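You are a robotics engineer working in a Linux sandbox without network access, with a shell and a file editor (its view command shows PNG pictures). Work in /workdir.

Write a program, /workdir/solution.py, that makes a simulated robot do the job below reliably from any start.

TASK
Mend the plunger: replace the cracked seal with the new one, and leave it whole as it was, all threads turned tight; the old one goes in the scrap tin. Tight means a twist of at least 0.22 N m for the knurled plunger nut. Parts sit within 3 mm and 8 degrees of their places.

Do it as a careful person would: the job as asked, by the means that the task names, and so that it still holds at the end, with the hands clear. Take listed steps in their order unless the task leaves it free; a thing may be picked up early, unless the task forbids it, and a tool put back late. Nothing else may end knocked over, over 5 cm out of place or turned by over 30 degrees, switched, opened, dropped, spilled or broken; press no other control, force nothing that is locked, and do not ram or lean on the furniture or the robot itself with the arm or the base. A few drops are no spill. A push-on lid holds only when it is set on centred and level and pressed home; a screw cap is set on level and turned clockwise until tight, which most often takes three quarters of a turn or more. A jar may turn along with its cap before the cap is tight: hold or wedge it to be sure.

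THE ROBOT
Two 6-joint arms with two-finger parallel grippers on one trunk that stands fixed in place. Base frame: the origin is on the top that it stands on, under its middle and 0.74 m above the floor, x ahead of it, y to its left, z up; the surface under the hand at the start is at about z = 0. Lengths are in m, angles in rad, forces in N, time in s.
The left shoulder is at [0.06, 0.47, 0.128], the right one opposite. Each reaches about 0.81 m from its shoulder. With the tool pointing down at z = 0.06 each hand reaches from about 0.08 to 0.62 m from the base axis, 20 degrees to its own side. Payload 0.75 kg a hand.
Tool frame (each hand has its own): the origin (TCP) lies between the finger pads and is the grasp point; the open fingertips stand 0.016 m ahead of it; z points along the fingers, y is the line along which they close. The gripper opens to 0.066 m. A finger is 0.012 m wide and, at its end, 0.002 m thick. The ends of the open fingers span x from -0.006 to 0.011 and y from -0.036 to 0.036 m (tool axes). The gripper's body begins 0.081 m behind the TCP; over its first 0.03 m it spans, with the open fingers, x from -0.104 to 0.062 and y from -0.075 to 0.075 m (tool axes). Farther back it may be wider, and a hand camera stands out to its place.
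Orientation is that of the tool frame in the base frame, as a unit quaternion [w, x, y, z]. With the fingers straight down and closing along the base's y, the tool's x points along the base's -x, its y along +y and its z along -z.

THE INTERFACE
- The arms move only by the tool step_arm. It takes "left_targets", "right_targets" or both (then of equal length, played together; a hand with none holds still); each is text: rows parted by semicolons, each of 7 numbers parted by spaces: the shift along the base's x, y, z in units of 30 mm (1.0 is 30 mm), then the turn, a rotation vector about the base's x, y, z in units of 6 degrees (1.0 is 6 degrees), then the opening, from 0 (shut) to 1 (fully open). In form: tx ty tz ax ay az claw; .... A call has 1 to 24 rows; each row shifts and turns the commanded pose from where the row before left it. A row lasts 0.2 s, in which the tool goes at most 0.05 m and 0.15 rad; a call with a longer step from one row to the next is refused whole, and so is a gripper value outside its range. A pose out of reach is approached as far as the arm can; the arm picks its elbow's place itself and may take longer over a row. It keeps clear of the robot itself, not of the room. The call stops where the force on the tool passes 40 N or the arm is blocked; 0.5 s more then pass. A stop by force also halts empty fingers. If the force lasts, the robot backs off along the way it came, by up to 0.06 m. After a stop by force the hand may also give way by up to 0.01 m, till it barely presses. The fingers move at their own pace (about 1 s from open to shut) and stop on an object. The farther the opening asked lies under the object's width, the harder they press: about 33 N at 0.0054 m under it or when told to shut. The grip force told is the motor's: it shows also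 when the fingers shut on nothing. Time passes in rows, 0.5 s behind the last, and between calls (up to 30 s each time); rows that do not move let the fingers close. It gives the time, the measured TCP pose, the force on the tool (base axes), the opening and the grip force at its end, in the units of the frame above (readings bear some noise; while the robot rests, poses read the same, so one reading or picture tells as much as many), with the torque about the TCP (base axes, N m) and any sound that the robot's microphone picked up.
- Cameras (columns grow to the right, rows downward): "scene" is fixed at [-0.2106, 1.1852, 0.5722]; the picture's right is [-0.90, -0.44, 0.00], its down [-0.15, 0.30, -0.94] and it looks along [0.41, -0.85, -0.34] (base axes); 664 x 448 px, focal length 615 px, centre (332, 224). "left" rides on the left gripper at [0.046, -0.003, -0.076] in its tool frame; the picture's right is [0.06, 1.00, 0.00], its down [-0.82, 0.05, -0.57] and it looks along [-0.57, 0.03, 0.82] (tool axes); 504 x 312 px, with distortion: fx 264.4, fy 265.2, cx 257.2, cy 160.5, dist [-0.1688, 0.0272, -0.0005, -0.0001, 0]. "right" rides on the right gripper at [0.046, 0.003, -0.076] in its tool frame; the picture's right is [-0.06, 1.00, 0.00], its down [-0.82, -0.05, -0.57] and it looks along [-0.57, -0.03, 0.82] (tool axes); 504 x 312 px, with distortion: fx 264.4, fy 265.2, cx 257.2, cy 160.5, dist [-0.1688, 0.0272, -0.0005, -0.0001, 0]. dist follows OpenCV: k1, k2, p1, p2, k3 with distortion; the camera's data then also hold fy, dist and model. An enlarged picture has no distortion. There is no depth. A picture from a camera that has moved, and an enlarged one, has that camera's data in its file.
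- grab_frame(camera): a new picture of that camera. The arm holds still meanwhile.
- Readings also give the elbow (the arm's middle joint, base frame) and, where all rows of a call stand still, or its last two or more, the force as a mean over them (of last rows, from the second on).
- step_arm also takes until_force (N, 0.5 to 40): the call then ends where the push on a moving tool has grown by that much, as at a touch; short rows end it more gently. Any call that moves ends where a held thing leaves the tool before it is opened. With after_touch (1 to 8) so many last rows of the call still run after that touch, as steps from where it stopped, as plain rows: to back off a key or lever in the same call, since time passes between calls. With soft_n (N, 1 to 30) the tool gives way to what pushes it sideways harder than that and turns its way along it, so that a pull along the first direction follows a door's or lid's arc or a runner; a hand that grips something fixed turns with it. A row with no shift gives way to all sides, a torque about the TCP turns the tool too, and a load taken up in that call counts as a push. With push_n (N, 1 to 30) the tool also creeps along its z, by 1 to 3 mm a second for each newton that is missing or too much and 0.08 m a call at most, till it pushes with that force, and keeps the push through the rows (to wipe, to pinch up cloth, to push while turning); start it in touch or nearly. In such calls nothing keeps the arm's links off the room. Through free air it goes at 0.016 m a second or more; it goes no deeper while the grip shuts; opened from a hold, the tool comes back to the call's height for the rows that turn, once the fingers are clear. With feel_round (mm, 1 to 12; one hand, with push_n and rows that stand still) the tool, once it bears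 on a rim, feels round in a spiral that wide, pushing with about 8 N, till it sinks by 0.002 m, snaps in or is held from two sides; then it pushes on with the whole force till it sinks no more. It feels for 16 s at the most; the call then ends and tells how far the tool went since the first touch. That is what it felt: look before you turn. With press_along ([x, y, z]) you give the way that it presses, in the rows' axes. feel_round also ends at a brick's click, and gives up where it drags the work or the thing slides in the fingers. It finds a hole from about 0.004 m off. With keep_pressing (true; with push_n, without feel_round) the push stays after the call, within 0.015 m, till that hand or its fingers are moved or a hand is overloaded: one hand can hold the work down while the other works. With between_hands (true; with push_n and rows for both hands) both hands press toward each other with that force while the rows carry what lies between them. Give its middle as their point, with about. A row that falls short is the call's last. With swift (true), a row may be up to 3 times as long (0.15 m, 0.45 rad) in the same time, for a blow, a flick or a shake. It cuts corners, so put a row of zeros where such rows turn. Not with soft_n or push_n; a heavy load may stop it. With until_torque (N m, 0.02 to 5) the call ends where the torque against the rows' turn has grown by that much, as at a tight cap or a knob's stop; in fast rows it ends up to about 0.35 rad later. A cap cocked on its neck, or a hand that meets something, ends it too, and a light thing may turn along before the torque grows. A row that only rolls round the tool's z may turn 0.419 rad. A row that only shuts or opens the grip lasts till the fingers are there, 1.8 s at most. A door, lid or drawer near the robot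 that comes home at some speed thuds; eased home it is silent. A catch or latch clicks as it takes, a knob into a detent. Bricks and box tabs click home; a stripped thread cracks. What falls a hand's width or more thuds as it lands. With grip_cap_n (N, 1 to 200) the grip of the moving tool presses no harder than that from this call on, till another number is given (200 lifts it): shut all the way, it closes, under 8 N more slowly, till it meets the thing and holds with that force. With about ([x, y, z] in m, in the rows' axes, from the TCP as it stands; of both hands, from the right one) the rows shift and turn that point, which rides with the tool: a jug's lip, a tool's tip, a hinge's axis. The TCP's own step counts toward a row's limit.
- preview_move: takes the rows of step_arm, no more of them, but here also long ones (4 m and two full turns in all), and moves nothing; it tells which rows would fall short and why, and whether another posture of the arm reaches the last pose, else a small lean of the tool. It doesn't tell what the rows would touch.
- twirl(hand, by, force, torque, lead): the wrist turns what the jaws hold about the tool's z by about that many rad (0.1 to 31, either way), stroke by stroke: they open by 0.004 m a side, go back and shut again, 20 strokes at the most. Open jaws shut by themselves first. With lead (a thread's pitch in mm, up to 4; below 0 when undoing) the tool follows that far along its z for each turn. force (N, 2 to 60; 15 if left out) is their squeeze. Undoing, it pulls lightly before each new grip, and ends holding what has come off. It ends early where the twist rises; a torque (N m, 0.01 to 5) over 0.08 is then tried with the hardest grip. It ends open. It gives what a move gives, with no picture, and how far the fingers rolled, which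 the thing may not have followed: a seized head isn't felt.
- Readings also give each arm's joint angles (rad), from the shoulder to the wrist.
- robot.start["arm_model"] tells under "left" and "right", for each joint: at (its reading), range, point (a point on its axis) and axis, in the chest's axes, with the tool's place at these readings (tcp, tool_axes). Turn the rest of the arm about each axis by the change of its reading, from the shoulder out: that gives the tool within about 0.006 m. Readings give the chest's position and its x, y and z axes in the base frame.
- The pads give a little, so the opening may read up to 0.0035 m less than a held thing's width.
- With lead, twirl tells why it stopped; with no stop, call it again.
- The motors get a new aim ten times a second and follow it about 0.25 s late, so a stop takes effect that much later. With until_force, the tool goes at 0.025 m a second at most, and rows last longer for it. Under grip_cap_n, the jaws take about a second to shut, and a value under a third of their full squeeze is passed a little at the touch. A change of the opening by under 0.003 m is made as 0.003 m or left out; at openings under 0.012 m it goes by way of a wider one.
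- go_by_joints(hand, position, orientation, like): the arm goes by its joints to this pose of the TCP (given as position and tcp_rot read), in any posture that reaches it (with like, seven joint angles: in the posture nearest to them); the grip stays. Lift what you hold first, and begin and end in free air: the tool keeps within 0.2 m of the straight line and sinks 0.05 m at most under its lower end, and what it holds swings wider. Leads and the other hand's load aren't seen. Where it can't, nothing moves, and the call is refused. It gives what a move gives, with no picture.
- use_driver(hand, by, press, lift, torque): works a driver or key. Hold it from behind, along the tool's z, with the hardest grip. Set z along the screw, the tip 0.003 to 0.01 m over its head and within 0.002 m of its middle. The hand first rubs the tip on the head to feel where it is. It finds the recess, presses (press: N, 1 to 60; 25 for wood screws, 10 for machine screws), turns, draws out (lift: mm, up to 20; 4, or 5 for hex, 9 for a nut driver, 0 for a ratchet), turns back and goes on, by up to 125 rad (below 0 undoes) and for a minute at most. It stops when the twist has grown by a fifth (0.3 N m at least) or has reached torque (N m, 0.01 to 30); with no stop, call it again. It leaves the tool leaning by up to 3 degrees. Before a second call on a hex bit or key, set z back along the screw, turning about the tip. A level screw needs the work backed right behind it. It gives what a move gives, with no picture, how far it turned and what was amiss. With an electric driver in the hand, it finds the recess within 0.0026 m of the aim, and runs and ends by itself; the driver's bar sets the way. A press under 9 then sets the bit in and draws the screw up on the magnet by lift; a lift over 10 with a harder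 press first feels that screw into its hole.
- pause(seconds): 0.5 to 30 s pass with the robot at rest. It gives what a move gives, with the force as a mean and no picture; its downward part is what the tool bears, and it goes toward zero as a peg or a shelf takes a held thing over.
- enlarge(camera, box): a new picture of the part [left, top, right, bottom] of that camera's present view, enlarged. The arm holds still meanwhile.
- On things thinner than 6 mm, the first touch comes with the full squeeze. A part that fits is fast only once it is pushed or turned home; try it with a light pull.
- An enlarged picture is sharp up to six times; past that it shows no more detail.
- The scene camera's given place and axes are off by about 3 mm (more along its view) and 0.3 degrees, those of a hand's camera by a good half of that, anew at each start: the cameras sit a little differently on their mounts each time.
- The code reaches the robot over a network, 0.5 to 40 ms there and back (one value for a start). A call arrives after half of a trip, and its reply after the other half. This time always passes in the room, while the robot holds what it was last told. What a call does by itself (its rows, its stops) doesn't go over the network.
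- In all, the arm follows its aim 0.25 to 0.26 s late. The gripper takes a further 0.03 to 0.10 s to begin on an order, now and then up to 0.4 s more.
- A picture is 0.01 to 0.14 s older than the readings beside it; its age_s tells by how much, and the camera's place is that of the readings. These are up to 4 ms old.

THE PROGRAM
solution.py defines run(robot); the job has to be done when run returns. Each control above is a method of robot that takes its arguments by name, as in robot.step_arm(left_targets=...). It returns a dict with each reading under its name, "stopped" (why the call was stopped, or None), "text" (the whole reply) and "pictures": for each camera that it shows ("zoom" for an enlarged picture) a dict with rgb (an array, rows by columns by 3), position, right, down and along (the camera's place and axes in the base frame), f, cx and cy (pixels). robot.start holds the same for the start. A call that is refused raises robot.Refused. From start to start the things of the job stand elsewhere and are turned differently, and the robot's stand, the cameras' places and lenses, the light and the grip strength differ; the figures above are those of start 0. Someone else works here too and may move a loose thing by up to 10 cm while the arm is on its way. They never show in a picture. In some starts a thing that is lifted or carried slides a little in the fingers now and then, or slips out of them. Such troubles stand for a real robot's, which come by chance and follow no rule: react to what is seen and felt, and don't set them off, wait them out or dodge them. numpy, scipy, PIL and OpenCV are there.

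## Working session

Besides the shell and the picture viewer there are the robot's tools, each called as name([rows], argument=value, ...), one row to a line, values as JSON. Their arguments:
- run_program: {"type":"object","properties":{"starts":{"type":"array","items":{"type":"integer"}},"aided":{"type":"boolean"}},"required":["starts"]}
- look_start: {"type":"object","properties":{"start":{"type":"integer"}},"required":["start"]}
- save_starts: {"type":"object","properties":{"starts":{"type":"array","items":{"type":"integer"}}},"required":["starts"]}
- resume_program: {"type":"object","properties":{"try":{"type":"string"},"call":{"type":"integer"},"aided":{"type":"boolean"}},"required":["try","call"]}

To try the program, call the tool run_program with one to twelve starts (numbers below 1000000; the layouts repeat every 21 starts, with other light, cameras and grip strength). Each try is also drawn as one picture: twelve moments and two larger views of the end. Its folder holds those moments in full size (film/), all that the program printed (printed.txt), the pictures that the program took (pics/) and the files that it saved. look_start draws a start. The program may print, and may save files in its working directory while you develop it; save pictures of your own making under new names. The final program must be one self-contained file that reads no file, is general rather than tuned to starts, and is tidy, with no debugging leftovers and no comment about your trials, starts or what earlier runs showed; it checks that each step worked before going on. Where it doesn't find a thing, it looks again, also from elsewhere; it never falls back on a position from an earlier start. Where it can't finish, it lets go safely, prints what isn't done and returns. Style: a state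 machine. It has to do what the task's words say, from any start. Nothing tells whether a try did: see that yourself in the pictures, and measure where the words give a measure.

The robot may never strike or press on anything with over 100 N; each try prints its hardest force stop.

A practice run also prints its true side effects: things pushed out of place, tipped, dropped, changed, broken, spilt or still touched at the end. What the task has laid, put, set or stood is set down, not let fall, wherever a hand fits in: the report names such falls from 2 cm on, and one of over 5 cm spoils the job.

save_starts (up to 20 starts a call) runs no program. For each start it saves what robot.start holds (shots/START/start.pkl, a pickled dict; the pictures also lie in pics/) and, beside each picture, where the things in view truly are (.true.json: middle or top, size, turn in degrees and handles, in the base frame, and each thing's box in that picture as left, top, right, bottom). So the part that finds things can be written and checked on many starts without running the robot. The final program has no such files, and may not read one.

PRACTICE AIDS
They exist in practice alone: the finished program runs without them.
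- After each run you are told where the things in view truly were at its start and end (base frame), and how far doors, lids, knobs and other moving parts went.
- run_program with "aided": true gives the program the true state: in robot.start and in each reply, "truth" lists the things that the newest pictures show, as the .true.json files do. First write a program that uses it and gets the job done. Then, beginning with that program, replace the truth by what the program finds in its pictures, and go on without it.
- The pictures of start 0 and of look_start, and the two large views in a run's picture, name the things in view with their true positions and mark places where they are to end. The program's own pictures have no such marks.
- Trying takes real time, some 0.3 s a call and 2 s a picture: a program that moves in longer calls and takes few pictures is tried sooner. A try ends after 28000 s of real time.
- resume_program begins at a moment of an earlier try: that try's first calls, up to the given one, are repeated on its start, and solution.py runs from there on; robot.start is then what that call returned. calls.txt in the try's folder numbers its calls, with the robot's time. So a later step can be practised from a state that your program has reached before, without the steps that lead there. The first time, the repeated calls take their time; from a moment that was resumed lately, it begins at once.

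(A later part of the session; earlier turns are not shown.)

```bash
cd /workdir; wc -l dev/*.py; cat build.sh; cat dev/job.py
```

```text
   190 dev/arm.py
    44 dev/dv.py
     4 dev/ed.py
    48 dev/exp1.py
    26 dev/exp2.py
    18 dev/exp3.py
    19 dev/exp4.py
    42 dev/exp5.py
    34 dev/exp6.py
    25 dev/exp7.py
    27 dev/exp8.py
    38 dev/exp9.py
   174 dev/find.py
    71 dev/geo.py
   142 dev/h.py
   159 dev/hand.py
   765 dev/job.py
   339 dev/vis.py
    50 dev/x.py
  2215 total
#!/bin/bash
cd /workdir/dev
if [ "$1" = final ]; then cat geo.py vis.py find.py arm.py hand.py job.py > ../solution.py
else cat geo.py vis.py find.py arm.py hand.py job.py h.py $1 > ../solution.py; fi
python3 -c "import runpy; runpy.run_path('/workdir/solution.py')" && wc -l ../solution.py


# ---------------------------------------------------------------- the job

ROD_TOP = 0.129
NUT_FREE = 0.1276
PITCH = 2 * MM
SWING = 2.8
BEARS, STRAINS, TIGHT = 0.16, 0.24, 0.47
LEANS = np.array([-32, -24, -16, -8, 0, 8, 16, 24, 32, 42, 52]) * DEG
BACK_OFF = frame(UP * -0.042)


class Part:
    """A ring of the plunger, with sizes given in mm; its seat is its foot's height on the rod.

    Upright it is held by its neck, otherwise by its waist: each a height over its foot, and the width there.
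    """

    def __init__(self, name, shape, colour, seat, neck, waist=None, either_way=False):
        self.name, self.shape, self.colour, self.either_way = name, shape, colour, either_way
        self.seat = self.height = seat * MM
        self.neck, self.waist = np.array(neck) * MM, np.array(waist or neck) * MM
        self.pose, self.lost, self.tried = np.eye(4), False, []

    def seated(self):
        return abs(self.height - self.seat) < 3.5 * MM

    def spot(self):
        return self.shape.spot(self.pose)

    def flat(self):
        return abs(self.pose[2, 2]) > 0.99

    def ready(self):
        return self.flat() and (self.pose[2, 2] > 0 or self.either_way)

    def askew(self, tilt):
        """How far a tilt is from one in which the part can be used."""
        return wrap(2 * tilt) / 2 if self.either_way else wrap(tilt)

    def righting(self, pitch):
        """The tool's lean that takes the part as far toward upright as it goes near the table."""
        return float(np.clip(-self.askew(pitch), LEANS[0], LEANS[-1]))

    def grasp(self):
        return self.neck if self.pose[2, 2] > 0.7 else self.waist

    def gripping(self, rotation):
        return off_ground(around(apply(self.pose, UP * self.grasp()[0]), rotation), max(self.spot()[2], -2 * MM))

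    def lose(self, position):
        self.pose, self.lost, self.tried = frame(position * [1, 1, 0]), True, []


class Job:
    """The state machine: each state is a method that returns the next one."""

    MOST_SETBACKS, MOST_STATES = 14, 170

    def __init__(self, robot):
        self.robot = robot
        self.left = self.hand = Hand(robot, "left", (0.22, 0.36, 0.24))
        self.right = Hand(robot, "right", (0.2, -0.32, 0.26))
        self.old = Part("cracked seal", SEAL, "grey", 56, (9, 51), either_way=True)
        self.new = Part("new seal", SEAL, "orange", 56, (12, 51), (9, 51))
        self.nut = Part("nut", NUT, "grey", 115, (8, 34))
        kept = [Part("spacer", SPACER, "brass", 60, (20, 40), (13, 40)), Part("upper seal", SEAL, "orange", 86, (9, 51)),
                Part("follower", FOLLOWER, "brass", 90, (19.5, 28), (5, 40)), self.nut]
        self.stack, self.mended = [self.old] + kept, [self.new] + kept
        self.new.lose(np.array([0.35, 0.38, 0]))
        self.table, self.blocked = Table(), []
        self.part = self.tin = None
        self.tight = self.binned = False

    def run(self, state):
        setbacks = 0
        for count in itertools.count():
            if state is None:
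                return
            if setbacks > self.MOST_SETBACKS or count > self.MOST_STATES:
                state = self.give_up
            try:
                state = state()
            except (Setback, self.robot.Refused) as setback:
                print(f"Setback in {state.__name__}: {setback}")
                setbacks += 1
                state = None if state == self.give_up else self.recover

    # ------------------------------------------------------------ states

    def survey(self):
        self.right.jump(self.right.rest)
        self.left.jump((0.14, 0.1, 0.24))
        self.find_stand()
        if self.tin is None:
            self.find_tin()
        return self.choose

    def choose(self):
        """Picks the next step from where the parts are."""
        in_order = self.stack == self.mended[:len(self.stack)]
        in_order = in_order and all(part.seated() or part is self.nut for part in self.stack)
        wanted = (self.mended[len(self.stack):] + [self.old])[0] if in_order else None
        if self.hand.load:
            if self.hand.load is not wanted or self.hand is not self.worker(wanted) or not self.sits_well():
                return self.put_aside
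            return self.put_in_tin if wanted is self.old else self.thread_on
        for part in self.loose():
            if part.lost or not part.ready():
                self.part = part
                return self.search if part.lost else self.fetch
        if not in_order:
            return self.undo_nut if self.stack[-1] is self.nut else self.lift_off
        if wanted is self.old and not self.tight:
            return self.tighten
        self.part = wanted
        return self.finish if self.binned else self.fetch

    def search(self):
        """Looks over the table for the part in work, first round where it was last."""
        part = self.part
        for hand, pose in self.viewpoints(part.spot(), (self.left, self.right)):
            self.use(hand)
            self.travel(pose)
            view = self.look(WIDE)
            if any(self.identify(self.look(view.box(spot, 0.11)), part, spot) for spot in self.candidates(view, part)):
                if self.confirm(part, hand) is not None:
                    return self.choose
        raise Setback(f"the {part.name} is not to be seen within reach")

    def undo_nut(self):
        """Turns the nut off its thread; the last stroke begins well before the end and goes past it."""
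        hand, nut = self.use(self.left), self.nut
        self.part, self.tight = nut, False
        self.hover()
        for stroke in range(16):
            before = nut.height
            self.take_nut(-SWING)
            to_go = (NUT_FREE - (nut.height + before) / 2) / PITCH * 2 * np.pi
            off_thread = stroke % 4 == 3 and nut.height < nut.seat + 2 * MM
            turn = 2 * SWING if to_go < 3.8 else min(2 * SWING, to_go - 2.2)
            hand.roll(turn - SWING)
            nut.height = min(nut.height + turn / (2 * np.pi) * PITCH, NUT_FREE)
            if (to_go < 3.8 or off_thread) and self.nut_comes_off():
                self.stack.pop()
                hand.face_ahead()
                return self.choose
            hand.load = None
        raise Setback("the nut does not come off")

    def lift_off(self):
        hand, part = self.use(self.left), self.stack[-1]
        self.part = part
        hand.grip(part.neck[1] + 16 * MM)
        if not self.on_rod(self.hover(), part):
            raise Setback(f"the {part.name} does not show on the rod")
        self.reach_for(around(self.on_axis(part.neck[0], part.pose)[:3, 3], self.at_rod(part)))
        hand.take(part)
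        hand.go(hand.carrying(self.on_axis(ROD_TOP + 0.014)), pace=0.01, free=False)
        self.stack.pop()
        return self.choose

    def put_aside(self):
        """Sets the load down on a bare place, as near upright as the hand can turn it."""
        hand, part = self.hand, self.hand.load
        for _ in range(4):
            rest = self.plan_rest(self.free_spots(part))
            spot = part.shape.spot(rest)
            self.travel(frame(spot + UP * 0.095, attitude(np.arctan2(-rest[0, 1], rest[1, 1]))))
            self.look()
            if self.room_at(spot, part) > part.shape.radius() + 0.012:
                break
        self.set_down(self.plan_rest([(0, spot)]))
        self.confirm(part, hand)
        return self.choose

    def fetch(self):
        """Picks up the part in work; where its own hand cannot, the other one does and hands it on by the table."""
        part = self.part
        grip = self.confirm(part, self.worker(part))
        self.binned = part is self.old and bool(part.tried) and self.in_tin(part)
        if grip is None or self.binned:
            return self.choose
        hand = self.hand
        part.tried.append(grip)
        self.reach_for(grip, height=2 * MM)
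        hand.take(part)
        hand.lift(hand.place()[2, 3] + 0.03, pace=0.015, free=False)
        self.look()
        return self.choose

    def thread_on(self):
        """Brings the load's hole over the rod and lowers it to its seat, or the nut to its thread."""
        hand, part = self.hand, self.hand.load
        self.hover()
        for _ in range(6):
            if not self.line_up():
                return self.put_aside
            if self.start_nut() if part is self.nut else self.slip_over():
                break
            hand.go(hand.carrying(self.on_axis(ROD_TOP + 0.008, yaw=hand.yaw())), pace=0.01, free=False)
            hand.face_ahead()
        else:
            raise Setback(f"the {part.name} does not go onto the rod")
        if part is not self.nut:
            seat = self.on_axis(part.seat - 3 * MM, frame(self.foot() * [1, 1, 0]))
            hand.go(hand.carrying(seat), pace=0.01, free=False)
        part.height = max(part.seat, self.foot()[2])
        self.stack.append(part)
        hand.release()
        if part is not self.nut and not self.on_rod(self.hover(), part):
            raise Setback(f"the {part.name} does not show on the rod")
        return self.choose

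    def tighten(self):
        """Runs the nut down its thread; the last of the way goes in steps, with the twist read after each."""
        hand, nut = self.use(self.left), self.nut
        self.part = nut
        if apart(hand.place(), self.on_axis(nut.height))[0] > 0.03:
            self.hover()
        for _ in range(12):
            self.take_nut(SWING)
            hand.lift(hand.place()[2, 3] - 2 * MM, free=False)
            free = (nut.height - nut.seat) / PITCH * 2 * np.pi - 3.2
            stiff = free > 0.3 and hand.roll(max(SWING - free, -SWING), until_torque=BEARS)["stopped"]
            tight = not stiff and self.pull_tight()
            nut.height = max(nut.seat, nut.height - (SWING - hand.q[5]) / (2 * np.pi) * PITCH)
            hand.release()
            if tight or stiff:
                if not self.on_rod(self.hover(), nut):
                    raise Setback("the nut does not show on the rod")
                self.tight = tight and nut.seated()
                return self.choose if nut.seated() else self.undo_nut
        return self.undo_nut

    def put_in_tin(self):
        hand, part = self.hand, self.hand.load
        if self.tin is None:
            self.find_tin()
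        for _ in range(5):
            middle = self.tin[:3, 3]
            self.travel(frame(UP * 0.05) @ hand.carrying(self.plan_rest([(0, middle)])))
            if not self.sight_tin(self.look(WIDE), self.tin):
                self.find_tin()
            elif np.linalg.norm(self.tin[:3, 3] - middle) < 0.012:
                break
        else:
            raise Setback("the scrap tin does not show from above")
        self.set_down(self.plan_rest([(0, self.tin[:3, 3] + UP * 4 * MM)]))
        self.binned = self.confirm(part, hand) is not None and self.in_tin(part)
        return self.choose

    def recover(self):
        """Gets the hand clear, and finds out whether the part in work is held, on the rod or lost."""
        hand, part = self.hand, self.part
        hand.note(self.robot.pause(seconds=1.0))
        place = hand.place()
        at_rod = hand.stand is not None and np.linalg.norm((place - hand.stand)[:2, 3]) < 0.04 and place[2, 3] > 0.06
        if hand.load and not hand.holds():
            hand.load.lose(place[:3, 3])
        if not hand.holds() or not hand.load or hand.load in self.stack:
            hand.load = None
            hand.grip(0.066)
        hand.lift(max(place[2, 3], ROD_TOP + 0.05 if at_rod else 0.09), pace=0.015, free=False)
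        if abs(hand.q[3]) < 0.2:
            hand.face_ahead()
        self.travel(self.outlook(hand, place[:3, 3]), free=False)
        hand.jump(hand.pose[:3, 3] + UP * 0.01)
        if self.left.stand is None:
            return self.survey
        if at_rod and part and not hand.load and (part.lost or part in self.stack):
            self.stack = [other for other in self.stack if other is not part] + [part]
            part.lost = not self.on_rod(self.hover(), part)
            if part.lost:
                self.stack.pop().lose(hand.stand[:3, 3])
        return self.choose

    def finish(self):
        self.retire()
        print("Done: the new seal is in, the nut is tight and the cracked seal lies in the tin.")

    def give_up(self):
        """Tells what is left to do, sets down what is held and takes the hand away."""
        undone = [f"fit the {part.name}" for part in self.mended if part not in self.stack]
        undone += ["tighten the nut"] * (not self.tight) + ["put the cracked seal in the tin"] * (not self.binned)
        print("Not done:", ", ".join(undone))
        hand = self.hand
        if hand.load and hand.load not in self.stack and hand.holds():
            self.set_down(self.plan_rest(self.free_spots(hand.load)))
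        hand.load = None
        hand.grip(0.066)
        self.retire()

    # ------------------------------------------------------------ sharing out the work

    def worker(self, part):
        return self.right if part is self.old else self.left

    def other(self, hand):
        return self.left if hand is self.right else self.right

    def travel(self, pose, **options):
        self.hand.travel(pose, self.clutter(), **options)

    def retire(self):
        self.travel(frame(self.hand.rest, attitude()), free=False)

    def use(self, hand):
        """Makes this the working hand, with the other out of its way."""
        if hand is not self.hand:
            self.retire()
            self.hand = hand
        if hand.stand is None:
            self.find_stand()
        return hand

    # ------------------------------------------------------------ the plunger

    def stand(self):
        return self.hand.stand if self.hand.stand is not None else self.other(self.hand).stand

    def plunger(self, parts):
        shape = STAND
        for part in parts:
            shape = shape.plus(part.shape, part.height)
        return shape

    def on_axis(self, height, base=None, yaw=None):
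        """An upright pose at a height over the stand's middle or another base, turned away from the shoulder."""
        foot = (self.stand() if base is None else base)[:3, 3]
        return frame(foot + UP * height, turned(self.hand.bearing(self.stand()[:3, 3]) if yaw is None else yaw))
< truncated lines 359-500 >
...       spots += [spot] * all(np.linalg.norm(spot - other) > 0.025 for other in spots)
        return spots[:3]

    def identify(self, view, part, spot):
        """Whether an enlarged picture shows a lost part at a spot, and not another of its colour; notes how it lies."""
        unmasked = view.free.copy()
        self.mask_others(view, part)
        fit = fit_shape(view, part.shape, spot, 0.02)
        if fit is None or fit.merit < 0.58:
            return False
        view.free = unmasked
        evidence, colours = PartFit(view, part.shape, fit.place).evidence, colours_of(view, part.shape, fit.place)
        for other in self.loose():
            if other.colour in colours and other.shape is not part.shape:
                rival = fit_shape(view, other.shape, part.shape.spot(fit.place), 0.01)
                if rival and rival.evidence > 1.25 * evidence:
                    return False
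        return self.accept(view, part, fit, 0.58)

    def locate(self, view, part):
        """Whether a close picture shows a loose part as it was thought to lie, or clearly otherwise; notes how."""
        shape, turns = part.shape, [0] if part.flat() else [0, -0.15, 0.15, -0.3, 0.3]
        matches = find_shape(view, shape, part.spot(), 0.018, [turned(turn) @ part.pose[:3, :3] for turn in turns])
        expected = max((PartFit(view, shape, pose) for pose in [part.pose] + [pose for _, pose in matches]),
                       key=lambda fit: fit.evidence)
        other = fit_shape(view, shape, part.spot(), 0.04)
        if other and other.evidence > 1.1 * expected.evidence and self.accept(view, part, other, 0.58):
            return True
        return self.accept(view, part, expected, 0.45)

    def accept(self, view, part, fit, least):
        shape, pose = part.shape, fit.place
        if fit.merit < least or not on_top(pose[:3, 3]) or part.colour not in colours_of(view, shape, pose):
            return False
        if shape.mirrored and pose[:3, 2] @ part.pose[:3, 2] < -0.2:
            pose = shape.inverted(pose)
        part.pose, part.lost = shape.levelled(pose), False
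        return True

    def confirm(self, part, hand):
        """Looks at a loose part from just short of the grip on it, and returns that grip."""
        hand, grip = self.plan_grip(part, hand)
        for _ in range(4):
            if grip is None:
                break
            self.use(hand)
            if abs(hand.gap - part.grasp()[1] - 16 * MM) > 4 * MM:
                hand.grip(part.grasp()[1] + 16 * MM)
            self.travel(grip @ BACK_OFF)
            if not self.locate(self.look(), part):
                break
            before, (hand, grip) = grip, self.plan_grip(part, hand)
            if grip is not None and hand is self.hand and np.all(np.less(apart(grip, before), (0.012, 0.15))):
                return grip
        part.lost, part.tried = True, []
        return None

    def sight_tin(self, view, pose):
        """Fits the tin's rim near a pose; it counts only where that fixes the tin's place both ways."""
        poses = [inv(view.eye) @ frame([*pose[:2, 3], z * MM], pose[:3, :3]) for z in (0, 7, -7, 14)]
        fit = best_fit(view, TIN, poses, [0.02, 0.02, 0.004, 0.02, 0.02, 0.15], (0.15, 0.15))
        if fit.support < 0.8 or fit.count < 30 or fit.doubt[:2].max() > 3 * MM:
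            return False
        seen = view.eye @ fit.pose
        self.tin = frame(seen[:3, 3], turned(np.arctan2(seen[1, 0], seen[0, 0])))
        return True

    def spot_tin(self, view):
        score, square = find_square(view, "red", 0.065, 0.02)
        return score > 0.25 and self.sight_tin(view, square)

    def find_tin(self):
        near = np.array([0.35, -0.1, 0]) if self.tin is None else self.tin[:3, 3]
        for _, pose in self.viewpoints(near, [self.hand]):
            self.travel(pose)
            if self.spot_tin(self.look(WIDE)):
                return
        raise Setback("the scrap tin is not to be seen")

    def in_tin(self, part):
        return self.tin is not None and np.abs(apply(inv(self.tin), part.spot())[:2]).max() < 0.05

    # ------------------------------------------------------------ room on the table

    def clutter(self, leaving_out=None, tall=False):
        """The things to keep clear of; with tall, also the robot's own posts and the far edge of its room."""
        clutter, stand = Clutter(), self.stand()
        if stand is not None:
            clutter.add(stand, 0.0155, 0, (0.07, 0.07))
            clutter.add(stand, 0.056, 0.024)
            clutter.add(stand, ROD_TOP, 0.009)
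            for part in self.stack:
                clutter.add(stand, part.height + part.shape.height(), part.shape.radius())
        for part in self.loose():
            if part is not leaving_out and not part.lost:
                top = apply(part.pose, part.shape.hull())[:, 2].max()
                clutter.add(frame(part.spot()), top, part.shape.radius() * (1 if part.flat() else 1.2))
        if self.tin is not None:
            for quarter in range(4):
                clutter.add(self.tin @ frame(rotation=turned(quarter * np.pi / 2)) @ frame([0.064, 0, 0]),
                            0.036, 0.007, (0, 0.064))
        if tall:
            for foot in (np.zeros(3), self.left.points[0], self.right.points[0]):
                clutter.add(frame(foot), 0.4, 0.06)
            clutter.add(frame([0.75, 0, 0]), 0.1, 0, (0.2, 1))
        return clutter

    def room(self, part):
        taken = [(other.spot(), other.shape.radius()) for other in self.loose() if other is not part and not other.lost]
        return self.table.room(taken + [(self.stand()[:3, 3], 0.085)] + [(spot, 0.02) for spot in self.blocked])

    def room_at(self, spot, part):
        return self.room(part).flat[np.linalg.norm(self.table.points - spot, axis=-1).argmin()]

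    def free_spots(self, part):
        """Bare places within reach, with their costs; within both hands' reach if the part is to change hands."""
        points = self.table.points
        shared = self.worker(part) is not self.hand or part is self.old
        wish = np.array([0.2, -0.01, 0]) if shared else self.stand()[:3, 3] + [-0.16, 0.04, 0]
        cost = np.linalg.norm(points - wish, axis=-1) + 20 * np.maximum(0.05 - self.room(part), 0)
        cost += 20 * np.maximum(0.13 - points[..., 0], 0)
        for hand in (self.left, self.right) if shared else (self.hand,):
            cost += 20 * np.maximum(np.linalg.norm(points[..., :2] - hand.points[0, :2], axis=-1) - 0.53, 0)
        cost, points = cost[::3, ::3].ravel(), points[::3, ::3].reshape(-1, 3)
        order = cost.argsort()
        return [(cost[at], points[at]) for at in np.r_[order[:12], order[12:400:5]]]

    def cheapest(self, hand, part, options):
        """Of options (cost, the tool's poses, result): the least cost, with what the tool would touch, and its result."""
        clutter, points = self.clutter(part, tall=True), tool_points(min(part.grasp()[1] + 16 * MM, 0.066))
        costs = [cost + 100 * max(0, clutter.depths(poses, points, 3 * MM).max()) for cost, poses, _ in options]
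        for at in np.argsort(costs):
            if all(hand.manages(pose) for pose in options[at][1]):
                return costs[at], options[at][2]
        return np.inf, None

    def grips(self, hand, part):
        """Grips on a loose part: those cost least that lean little and let it be stood upright."""
        bearing, usual = hand.bearing(part.spot()), self.rod_lean(part) * (part is not self.old)
        along = np.arctan2(part.pose[1, 2], part.pose[0, 2])
        yaws = bearing + np.arange(-135, 136, 15) * DEG if part.flat() else along + np.array([0, np.pi])
        for yaw, lean in itertools.product(yaws, [usual, *LEANS]):
            grip = part.gripping(attitude(yaw, lean))
            pitch = tilt_of(part.pose[:3, :3], yaw) - lean
            cost = 0.3 * abs(lean - usual) + max(0, abs(part.askew(pitch + part.righting(pitch))) - 0.4)
            cost += 0.02 * abs(wrap(yaw - bearing)) + 0.03 * abs(wrap(yaw - hand.yaw()))
            cost += 0.3 * sum(apart(grip, tried)[1] < 0.4 for tried in part.tried)
            yield cost, [grip, grip @ BACK_OFF], grip

    def plan_grip(self, part, hand):
        """The hand that is to take a loose part, this one if it can do so well, and its grip (None if out of reach)."""
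        cost, grip = self.cheapest(hand, part, list(self.grips(hand, part)))
        if cost > 0.8:
            other = self.other(hand)
            other_cost, other_grip = self.cheapest(other, part, list(self.grips(other, part)))
            if other_cost + 0.8 < cost:
                return other, other_grip
        return hand, grip

    def plan_rest(self, spots):
        """The pose in which to let go of the load, at one of these spots (given with their costs).

        A part that is upside down is turned onto its side, and one that would only fall back is set
        down as it is; either goes where there is room to take it again with the fingers leaning.
        """
        hand, part = self.hand, self.hand.load
        pitch = hand.pitch()
        righted, flat = wrap(pitch + part.righting(pitch)), pitch - wrap(2 * pitch) / 2
        unfinished, hopeless = abs(part.askew(righted)) > np.array([50, 110]) * DEG
        options = []
        for (cost, spot), turn in itertools.product(spots, np.array([0, -30, 30, -60, 60, -90, 90]) * DEG):
            yaw = hand.bearing(spot) + turn
            next_grips = [around(spot + UP * 0.012, attitude(yaw, lean)) for lean in LEANS[[0, -1]]] * int(unfinished)
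            for tilt, more, penalty in ((flat if hopeless else righted, next_grips, 0), (pitch, [], 1.5)):
                rest = part.shape.resting(spot, turned(yaw, tilt))
                options.append((cost + 0.02 * abs(turn) + penalty, [hand.carrying(rest)] + more, rest))
        rest = self.cheapest(hand, part, options)[1]
        if rest is None:
            raise Setback(f"there is no place within reach for the {part.name}")
        return rest

    # ------------------------------------------------------------ handling

    def reach_for(self, pose, across=1.2 * MM, height=1.2 * MM):
        goal = self.hand.reading(pose)
        if np.linalg.norm(self.hand.miss(goal)[:3]) > 6 * MM:
            self.hand.move(goal, pace=0.015)
        self.hand.settle(goal, across, height)

    def set_down(self, rest):
        """Lowers the load onto the ground and lets go; it settles on the nearest of its faces."""
        hand, part = self.hand, self.hand.load
        spot, yaw = part.shape.spot(rest), np.arctan2(-rest[0, 1], rest[1, 1])
        pose, tilt = off_ground(hand.carrying(rest), spot[2]), tilt_of(rest[:3, :3], yaw)
        if np.any(np.greater(apart(pose, hand.place()), (0.1, 0.1))):
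            self.travel(frame(UP * 0.035) @ pose)
        hand.go(frame(UP * -4 * MM) @ pose, pace=0.012, free=False)
        if hand.place()[2, 3] > pose[2, 3] + 0.022:
            self.blocked.append(spot)
            raise Setback(f"the {part.name} does not get down to the ground")
        settled = min((0, part.shape.lying, np.pi), key=lambda face: abs(face - abs(tilt)))
        part.pose, part.tried = part.shape.resting(spot, turned(yaw, np.copysign(settled, tilt))), []
        hand.relax()
        hand.release()

    def line_up(self):
        """Brings the load's hole just over the rod's end and checks that in a picture, while it sits well."""
        hand = self.hand
        for _ in range(4):
            if not self.sits_well():
                break
            self.reach_for(hand.carrying(self.on_axis(ROD_TOP + 5 * MM)), 0.5 * MM)
            if not self.sight(self.look()):
                raise Setback("the stand does not show past the load")
            if np.linalg.norm((self.foot() - hand.stand[:3, 3])[:2]) < 0.9 * MM:
                break
        return self.sits_well()

    def slip_over(self):
        hand = self.hand
        for depth in (7 * MM, 11 * MM):
            hand.go(hand.carrying(self.on_axis(ROD_TOP - depth)), pace=0.004, free=False)
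            if self.foot()[2] < ROD_TOP - 4 * MM:
                return True
        return False

    def start_nut(self):
        """Sets the nut on the rod's end and gives it the first turn without letting go.

        A push then tells whether the thread has taken it: upside down, it just slides on.
        """
        hand = self.hand

        def at(height):
            return hand.carrying(self.on_axis(height, yaw=hand.yaw()))

        hand.roll(SWING)
        self.sight(self.look())
        self.reach_for(at(ROD_TOP + 3 * MM), 0.5 * MM)
        hand.go(at(NUT_FREE - 3 * MM), pace=0.004, free=False)
        self.stack.append(self.nut)
        stopped = hand.roll(-SWING, 0.3, until_torque=0.15)["stopped"]
        hand.go(at(NUT_FREE - 9 * MM), pace=0.004, free=False)
        seen = self.sight(self.look())
        off = self.foot() - self.on_axis(NUT_FREE)[:3, 3]
        slid = seen and off[2] < -5.5 * MM
        taken = seen and not slid and not stopped and np.linalg.norm(off[:2]) < 1.8 * MM and off[2] < 0.6 * MM
        if not taken:
            hand.go(at(NUT_FREE - 3 * MM), pace=0.004, free=False)
            hand.roll(SWING)
        self.stack.pop()
        if slid:
            hand.hold = NUT.inverted(hand.hold)
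            raise Setback("the nut is upside down")
        return taken

    def take_nut(self, angle):
        """With open jaws, turns the wrist to this angle; then grips the nut on the wrist's axis."""
        hand, nut = self.hand, self.nut
        hand.grip(nut.neck[1] + 16 * MM)
        hand.roll(angle)
        view = self.look()
        if not (self.sight(view) and self.on_rod(view, nut)):
            raise Setback("the nut does not show on the rod")
        self.reach_for(around(nut.pose[:3, 3], attitude(hand.yaw()), np.array([0.5, 0, 13.5]) * MM), 0.9 * MM)
        hand.take(nut)

    def nut_comes_off(self):
        """Lifts the nut a little and sees whether the stand has stayed behind."""
        hand = self.hand
        height, rise = hand.place()[2, 3], hand.rise
        hand.lift(height + 0.012, pace=0.006, free=False)
        if self.sight(self.look()) and self.foot()[2] > self.nut.height + 4 * MM:
            hand.lift(ROD_TOP + 0.04, pace=0.01)
            return True
        hand.rise = rise
        hand.lift(height, pace=0.006, free=False)
        return False

    def pull_tight(self):
        """Turns on till the twist reads tight, or has long been near that with the fingers sliding."""
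        hand, twist, strain = self.hand, 0.0, 0.0
        while hand.aim[5] > 0.01 - SWING and twist < TIGHT and strain < 0.8:
            twist = hand.roll(hand.aim[5] - (0.04 if twist > BEARS else 0.18))[hand.name + "_wrist_torque"][2]
            strain += max(0, twist - STRAINS)
        hand.roll(hand.q[5])
        return twist >= TIGHT or strain >= 0.8


def run(robot):
    job = Job(robot)
    job.run(job.survey)
```

```bash
cd /workdir; sed -n 355,505p dev/job.py
```

```text
        return view

    def outlook(self, hand, point, turn=0.0, distance=0.15):
        """A pose from which the camera shows a point on the table, facing away from the shoulder or turned by so much."""
        bearing = hand.bearing(point)
        point = hand.points[0] * [1, 1, 0] + turned(bearing) @ [np.clip(hand.reach(point), 0.33, 0.62), 0, 0.21]
        return frame(point, attitude(bearing + turn)) @ frame([distance, 0, 0])

    def viewpoints(self, near, hands):
        """Hands and their poses to search from, those that best show this point first."""
        clutter, options = self.clutter(tall=True), []
        for hand in hands:
            points = [near] + [hand.points[0] + turned(bearing * DEG) @ [reach, 0, 0]
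                               for bearing in range(-80, 81, 32) for reach in (0.33, 0.51)]
            for point, turn in itertools.product(points, (0, -1, 1)):
                pose = self.outlook(hand, point, turn)
                clear = pose[0, 3] > 0.08 and clutter.depths([pose], tool_points(0.066), 0)[0] < 0
                if clear and on_top(point, 0.1) and hand.manages(pose):
                    cost = np.linalg.norm((point - near)[:2]) + 0.25 * (hand is not self.hand) + 0.2 * abs(turn)
                    options.append((cost, hand, pose))
        return [option[1:] for option in sorted(options, key=lambda option: option[0])]

    def find_stand(self):
        """Looks for the stand's plate, from elsewhere when need be, and fits the whole stand there."""
        hand, known = self.hand, self.stand()
        near = np.array([0.4, 0.1, 0]) if known is None else known[:3, 3]
        poses = [None if known is None else self.outlook(hand, near, 0, 0.19)]
        poses += [pose for _, pose in self.viewpoints(near, [hand])]
        for count in range(10):
            pose = poses.pop(0) if poses else None
            if pose is not None:
                self.travel(pose)
            view = self.look(WIDE)
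            score, square = find_square(view, "grey", 0.07, 0.014)
            if score < 0.3:
                continue
            shape, spread = self.plunger(self.stack), [0.02, 0.02, 0.01, 0.06, 0.06, 0.1]
            fit = best_fit(view, shape, [inv(view.eye) @ square], spread, (0.03, 0.03), UP * 0.03)
            quarters = [fit.pose @ frame(rotation=turned(quarter * np.pi / 2)) for quarter in range(4)]
            fit = max((Fit(view, shape, pose, spread, 4, UP * 0.03) for pose in quarters), key=lambda fit: fit.support)
            if fit.support > (0.75 if count < 4 else 0.65) and fit.count > 300:
                hand.learn(view, fit.pose)
                self.spot_tin(view)
                return
            if count % 2 == 0:
                poses.insert(0, self.outlook(hand, square[:3, 3]))
        raise Setback("the stand is not to be seen")

    def sight(self, view):
        """Fits the stand near where it was last seen, leaving out the part in work."""
        hand = self.hand
        pose = inv(view.eye) @ hand.stand
        settled = [part for part in self.stack if part is not self.part]
        screens = [(part.shape, pose @ frame(UP * part.height)) for part in self.stack
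                   if part is self.part and part is not hand.load]
        tilt = 0.004 if hand.load else 0.01
        fit = best_fit(view, self.plunger(settled), [pose], [5 * MM, 5 * MM, 3 * MM, tilt, tilt, 0.04],
                       (0.1, 0.1), UP * 0.14, screens)
        if fit.support < 0.62 or fit.count < 70:
            return False
        hand.learn(view, fit.pose)
        return True

    def hover(self):
        """Goes over the rod, makes sure of the stand's place from there and returns that picture."""
        hand = self.hand
        for _ in range(5):
            over = self.on_axis(ROD_TOP + 0.016)
            goal = hand.carrying(over) if hand.load else around(over[:3, 3] + UP * 9 * MM, self.at_rod(self.part))
            if np.linalg.norm((hand.place() - over)[:2, 3]) < 0.015 and hand.place()[2, 3] < goal[2, 3] - 0.01:
                hand.lift(goal[2, 3], pace=0.02)
                if abs(hand.q[5]) > 0.3:
                    hand.face_ahead()
            self.travel(goal)
            view = self.look()
            if not self.sight(view):
                self.find_stand()
            elif apart(self.on_axis(ROD_TOP + 0.016), over)[0] < 0.012:
                return view
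        raise Setback("the stand does not show from above")

    def on_rod(self, view, part):
        """Whether the picture shows a part on top of the others on the rod; notes how high."""
        stand = inv(view.eye) @ self.hand.stand
        heights = [part.height] + list(np.arange(part.seat, ROD_TOP + 2 * MM, 2 * MM))
        spread = [0.7 * MM, 0.7 * MM, 2 * MM, 0.01, 0.01, 1e-5]
        fit = best_fit(view, part.shape, [stand @ frame(UP * height) for height in heights], spread, (0.004, 0.004),
                       screens=[(self.plunger(self.stack[:-1]), stand)])
        if fit.support < 0.6 or fit.count < 30:
            return False
        part.pose = frame((view.eye @ fit.pose)[:3, 3])
        part.height = part.pose[2, 3]
        return True

    def loose(self):
        return [part for part in self.mended + [self.old] if part not in self.stack and part is not self.hand.load]

    def mask_others(self, view, part):
        back = inv(view.eye)
        for other in self.loose():
            if other is not part and not other.lost:
                view.cover(apply(back @ other.pose, other.shape.hull()), 0)
        for other in self.stack:
            view.cover(apply(back @ self.on_axis(other.height), other.shape.hull()), 0)

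    def candidates(self, view, part):
        """Spots at which a wide picture seems to show a part, the likeliest first."""
        self.mask_others(view, part)
        plan = Plan(view, 7 * MM, TOP + 0.03, 0.06)
        near = np.linalg.norm(plan.points[..., :2] - view.eye[:2, 3], axis=-1) < 0.4
        matches = []
        for point in plan.points[plan.seen & near]:
            found = find_shape(view, part.shape, point, 0.036)
            matches += [match for match in found[:3] if part.colour in colours_of(view, part.shape, match[1])][:1]
        matches.sort(key=lambda match: -match[0])
        fits = [fit_shape(view, part.shape, part.shape.spot(pose), 0.01) for _, pose in matches[:6]]
        spots = []
        for fit in sorted((fit for fit in fits if fit and fit.merit > 0.45), key=lambda fit: -fit.evidence):
            spot = part.shape.spot(fit.place)
            spots += [spot] * all(np.linalg.norm(spot - other) > 0.025 for other in spots)
        return spots[:3]

    def identify(self, view, part, spot):
        """Whether an enlarged picture shows a lost part at a spot, and not another of its colour; notes how it lies."""
        unmasked = view.free.copy()
        self.mask_others(view, part)
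        fit = fit_shape(view, part.shape, spot, 0.02)
        if fit is None or fit.merit < 0.58:
            return False
        view.free = unmasked
        evidence, colours = PartFit(view, part.shape, fit.place).evidence, colours_of(view, part.shape, fit.place)
        for other in self.loose():
            if other.colour in colours and other.shape is not part.shape:
                rival = fit_shape(view, other.shape, part.shape.spot(fit.place), 0.01)
                if rival and rival.evidence > 1.25 * evidence:
                    return False
        return self.accept(view, part, fit, 0.58)

    def locate(self, view, part):
        """Whether a close picture shows a loose part as it was thought to lie, or clearly otherwise; notes how."""
        shape, turns = part.shape, [0] if part.flat() else [0, -0.15, 0.15, -0.3, 0.3]
        matches = find_shape(view, shape, part.spot(), 0.018, [turned(turn) @ part.pose[:3, :3] for turn in turns])
        expected = max((PartFit(view, shape, pose) for pose in [part.pose] + [pose for _, pose in matches]),
                       key=lambda fit: fit.evidence)
        other = fit_shape(view, shape, part.spot(), 0.04)
        if other and other.evidence > 1.1 * expected.evidence and self.accept(view, part, other, 0.58):
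            return True
        return self.accept(view, part, expected, 0.45)

    def accept(self, view, part, fit, least):
        shape, pose = part.shape, fit.place
```

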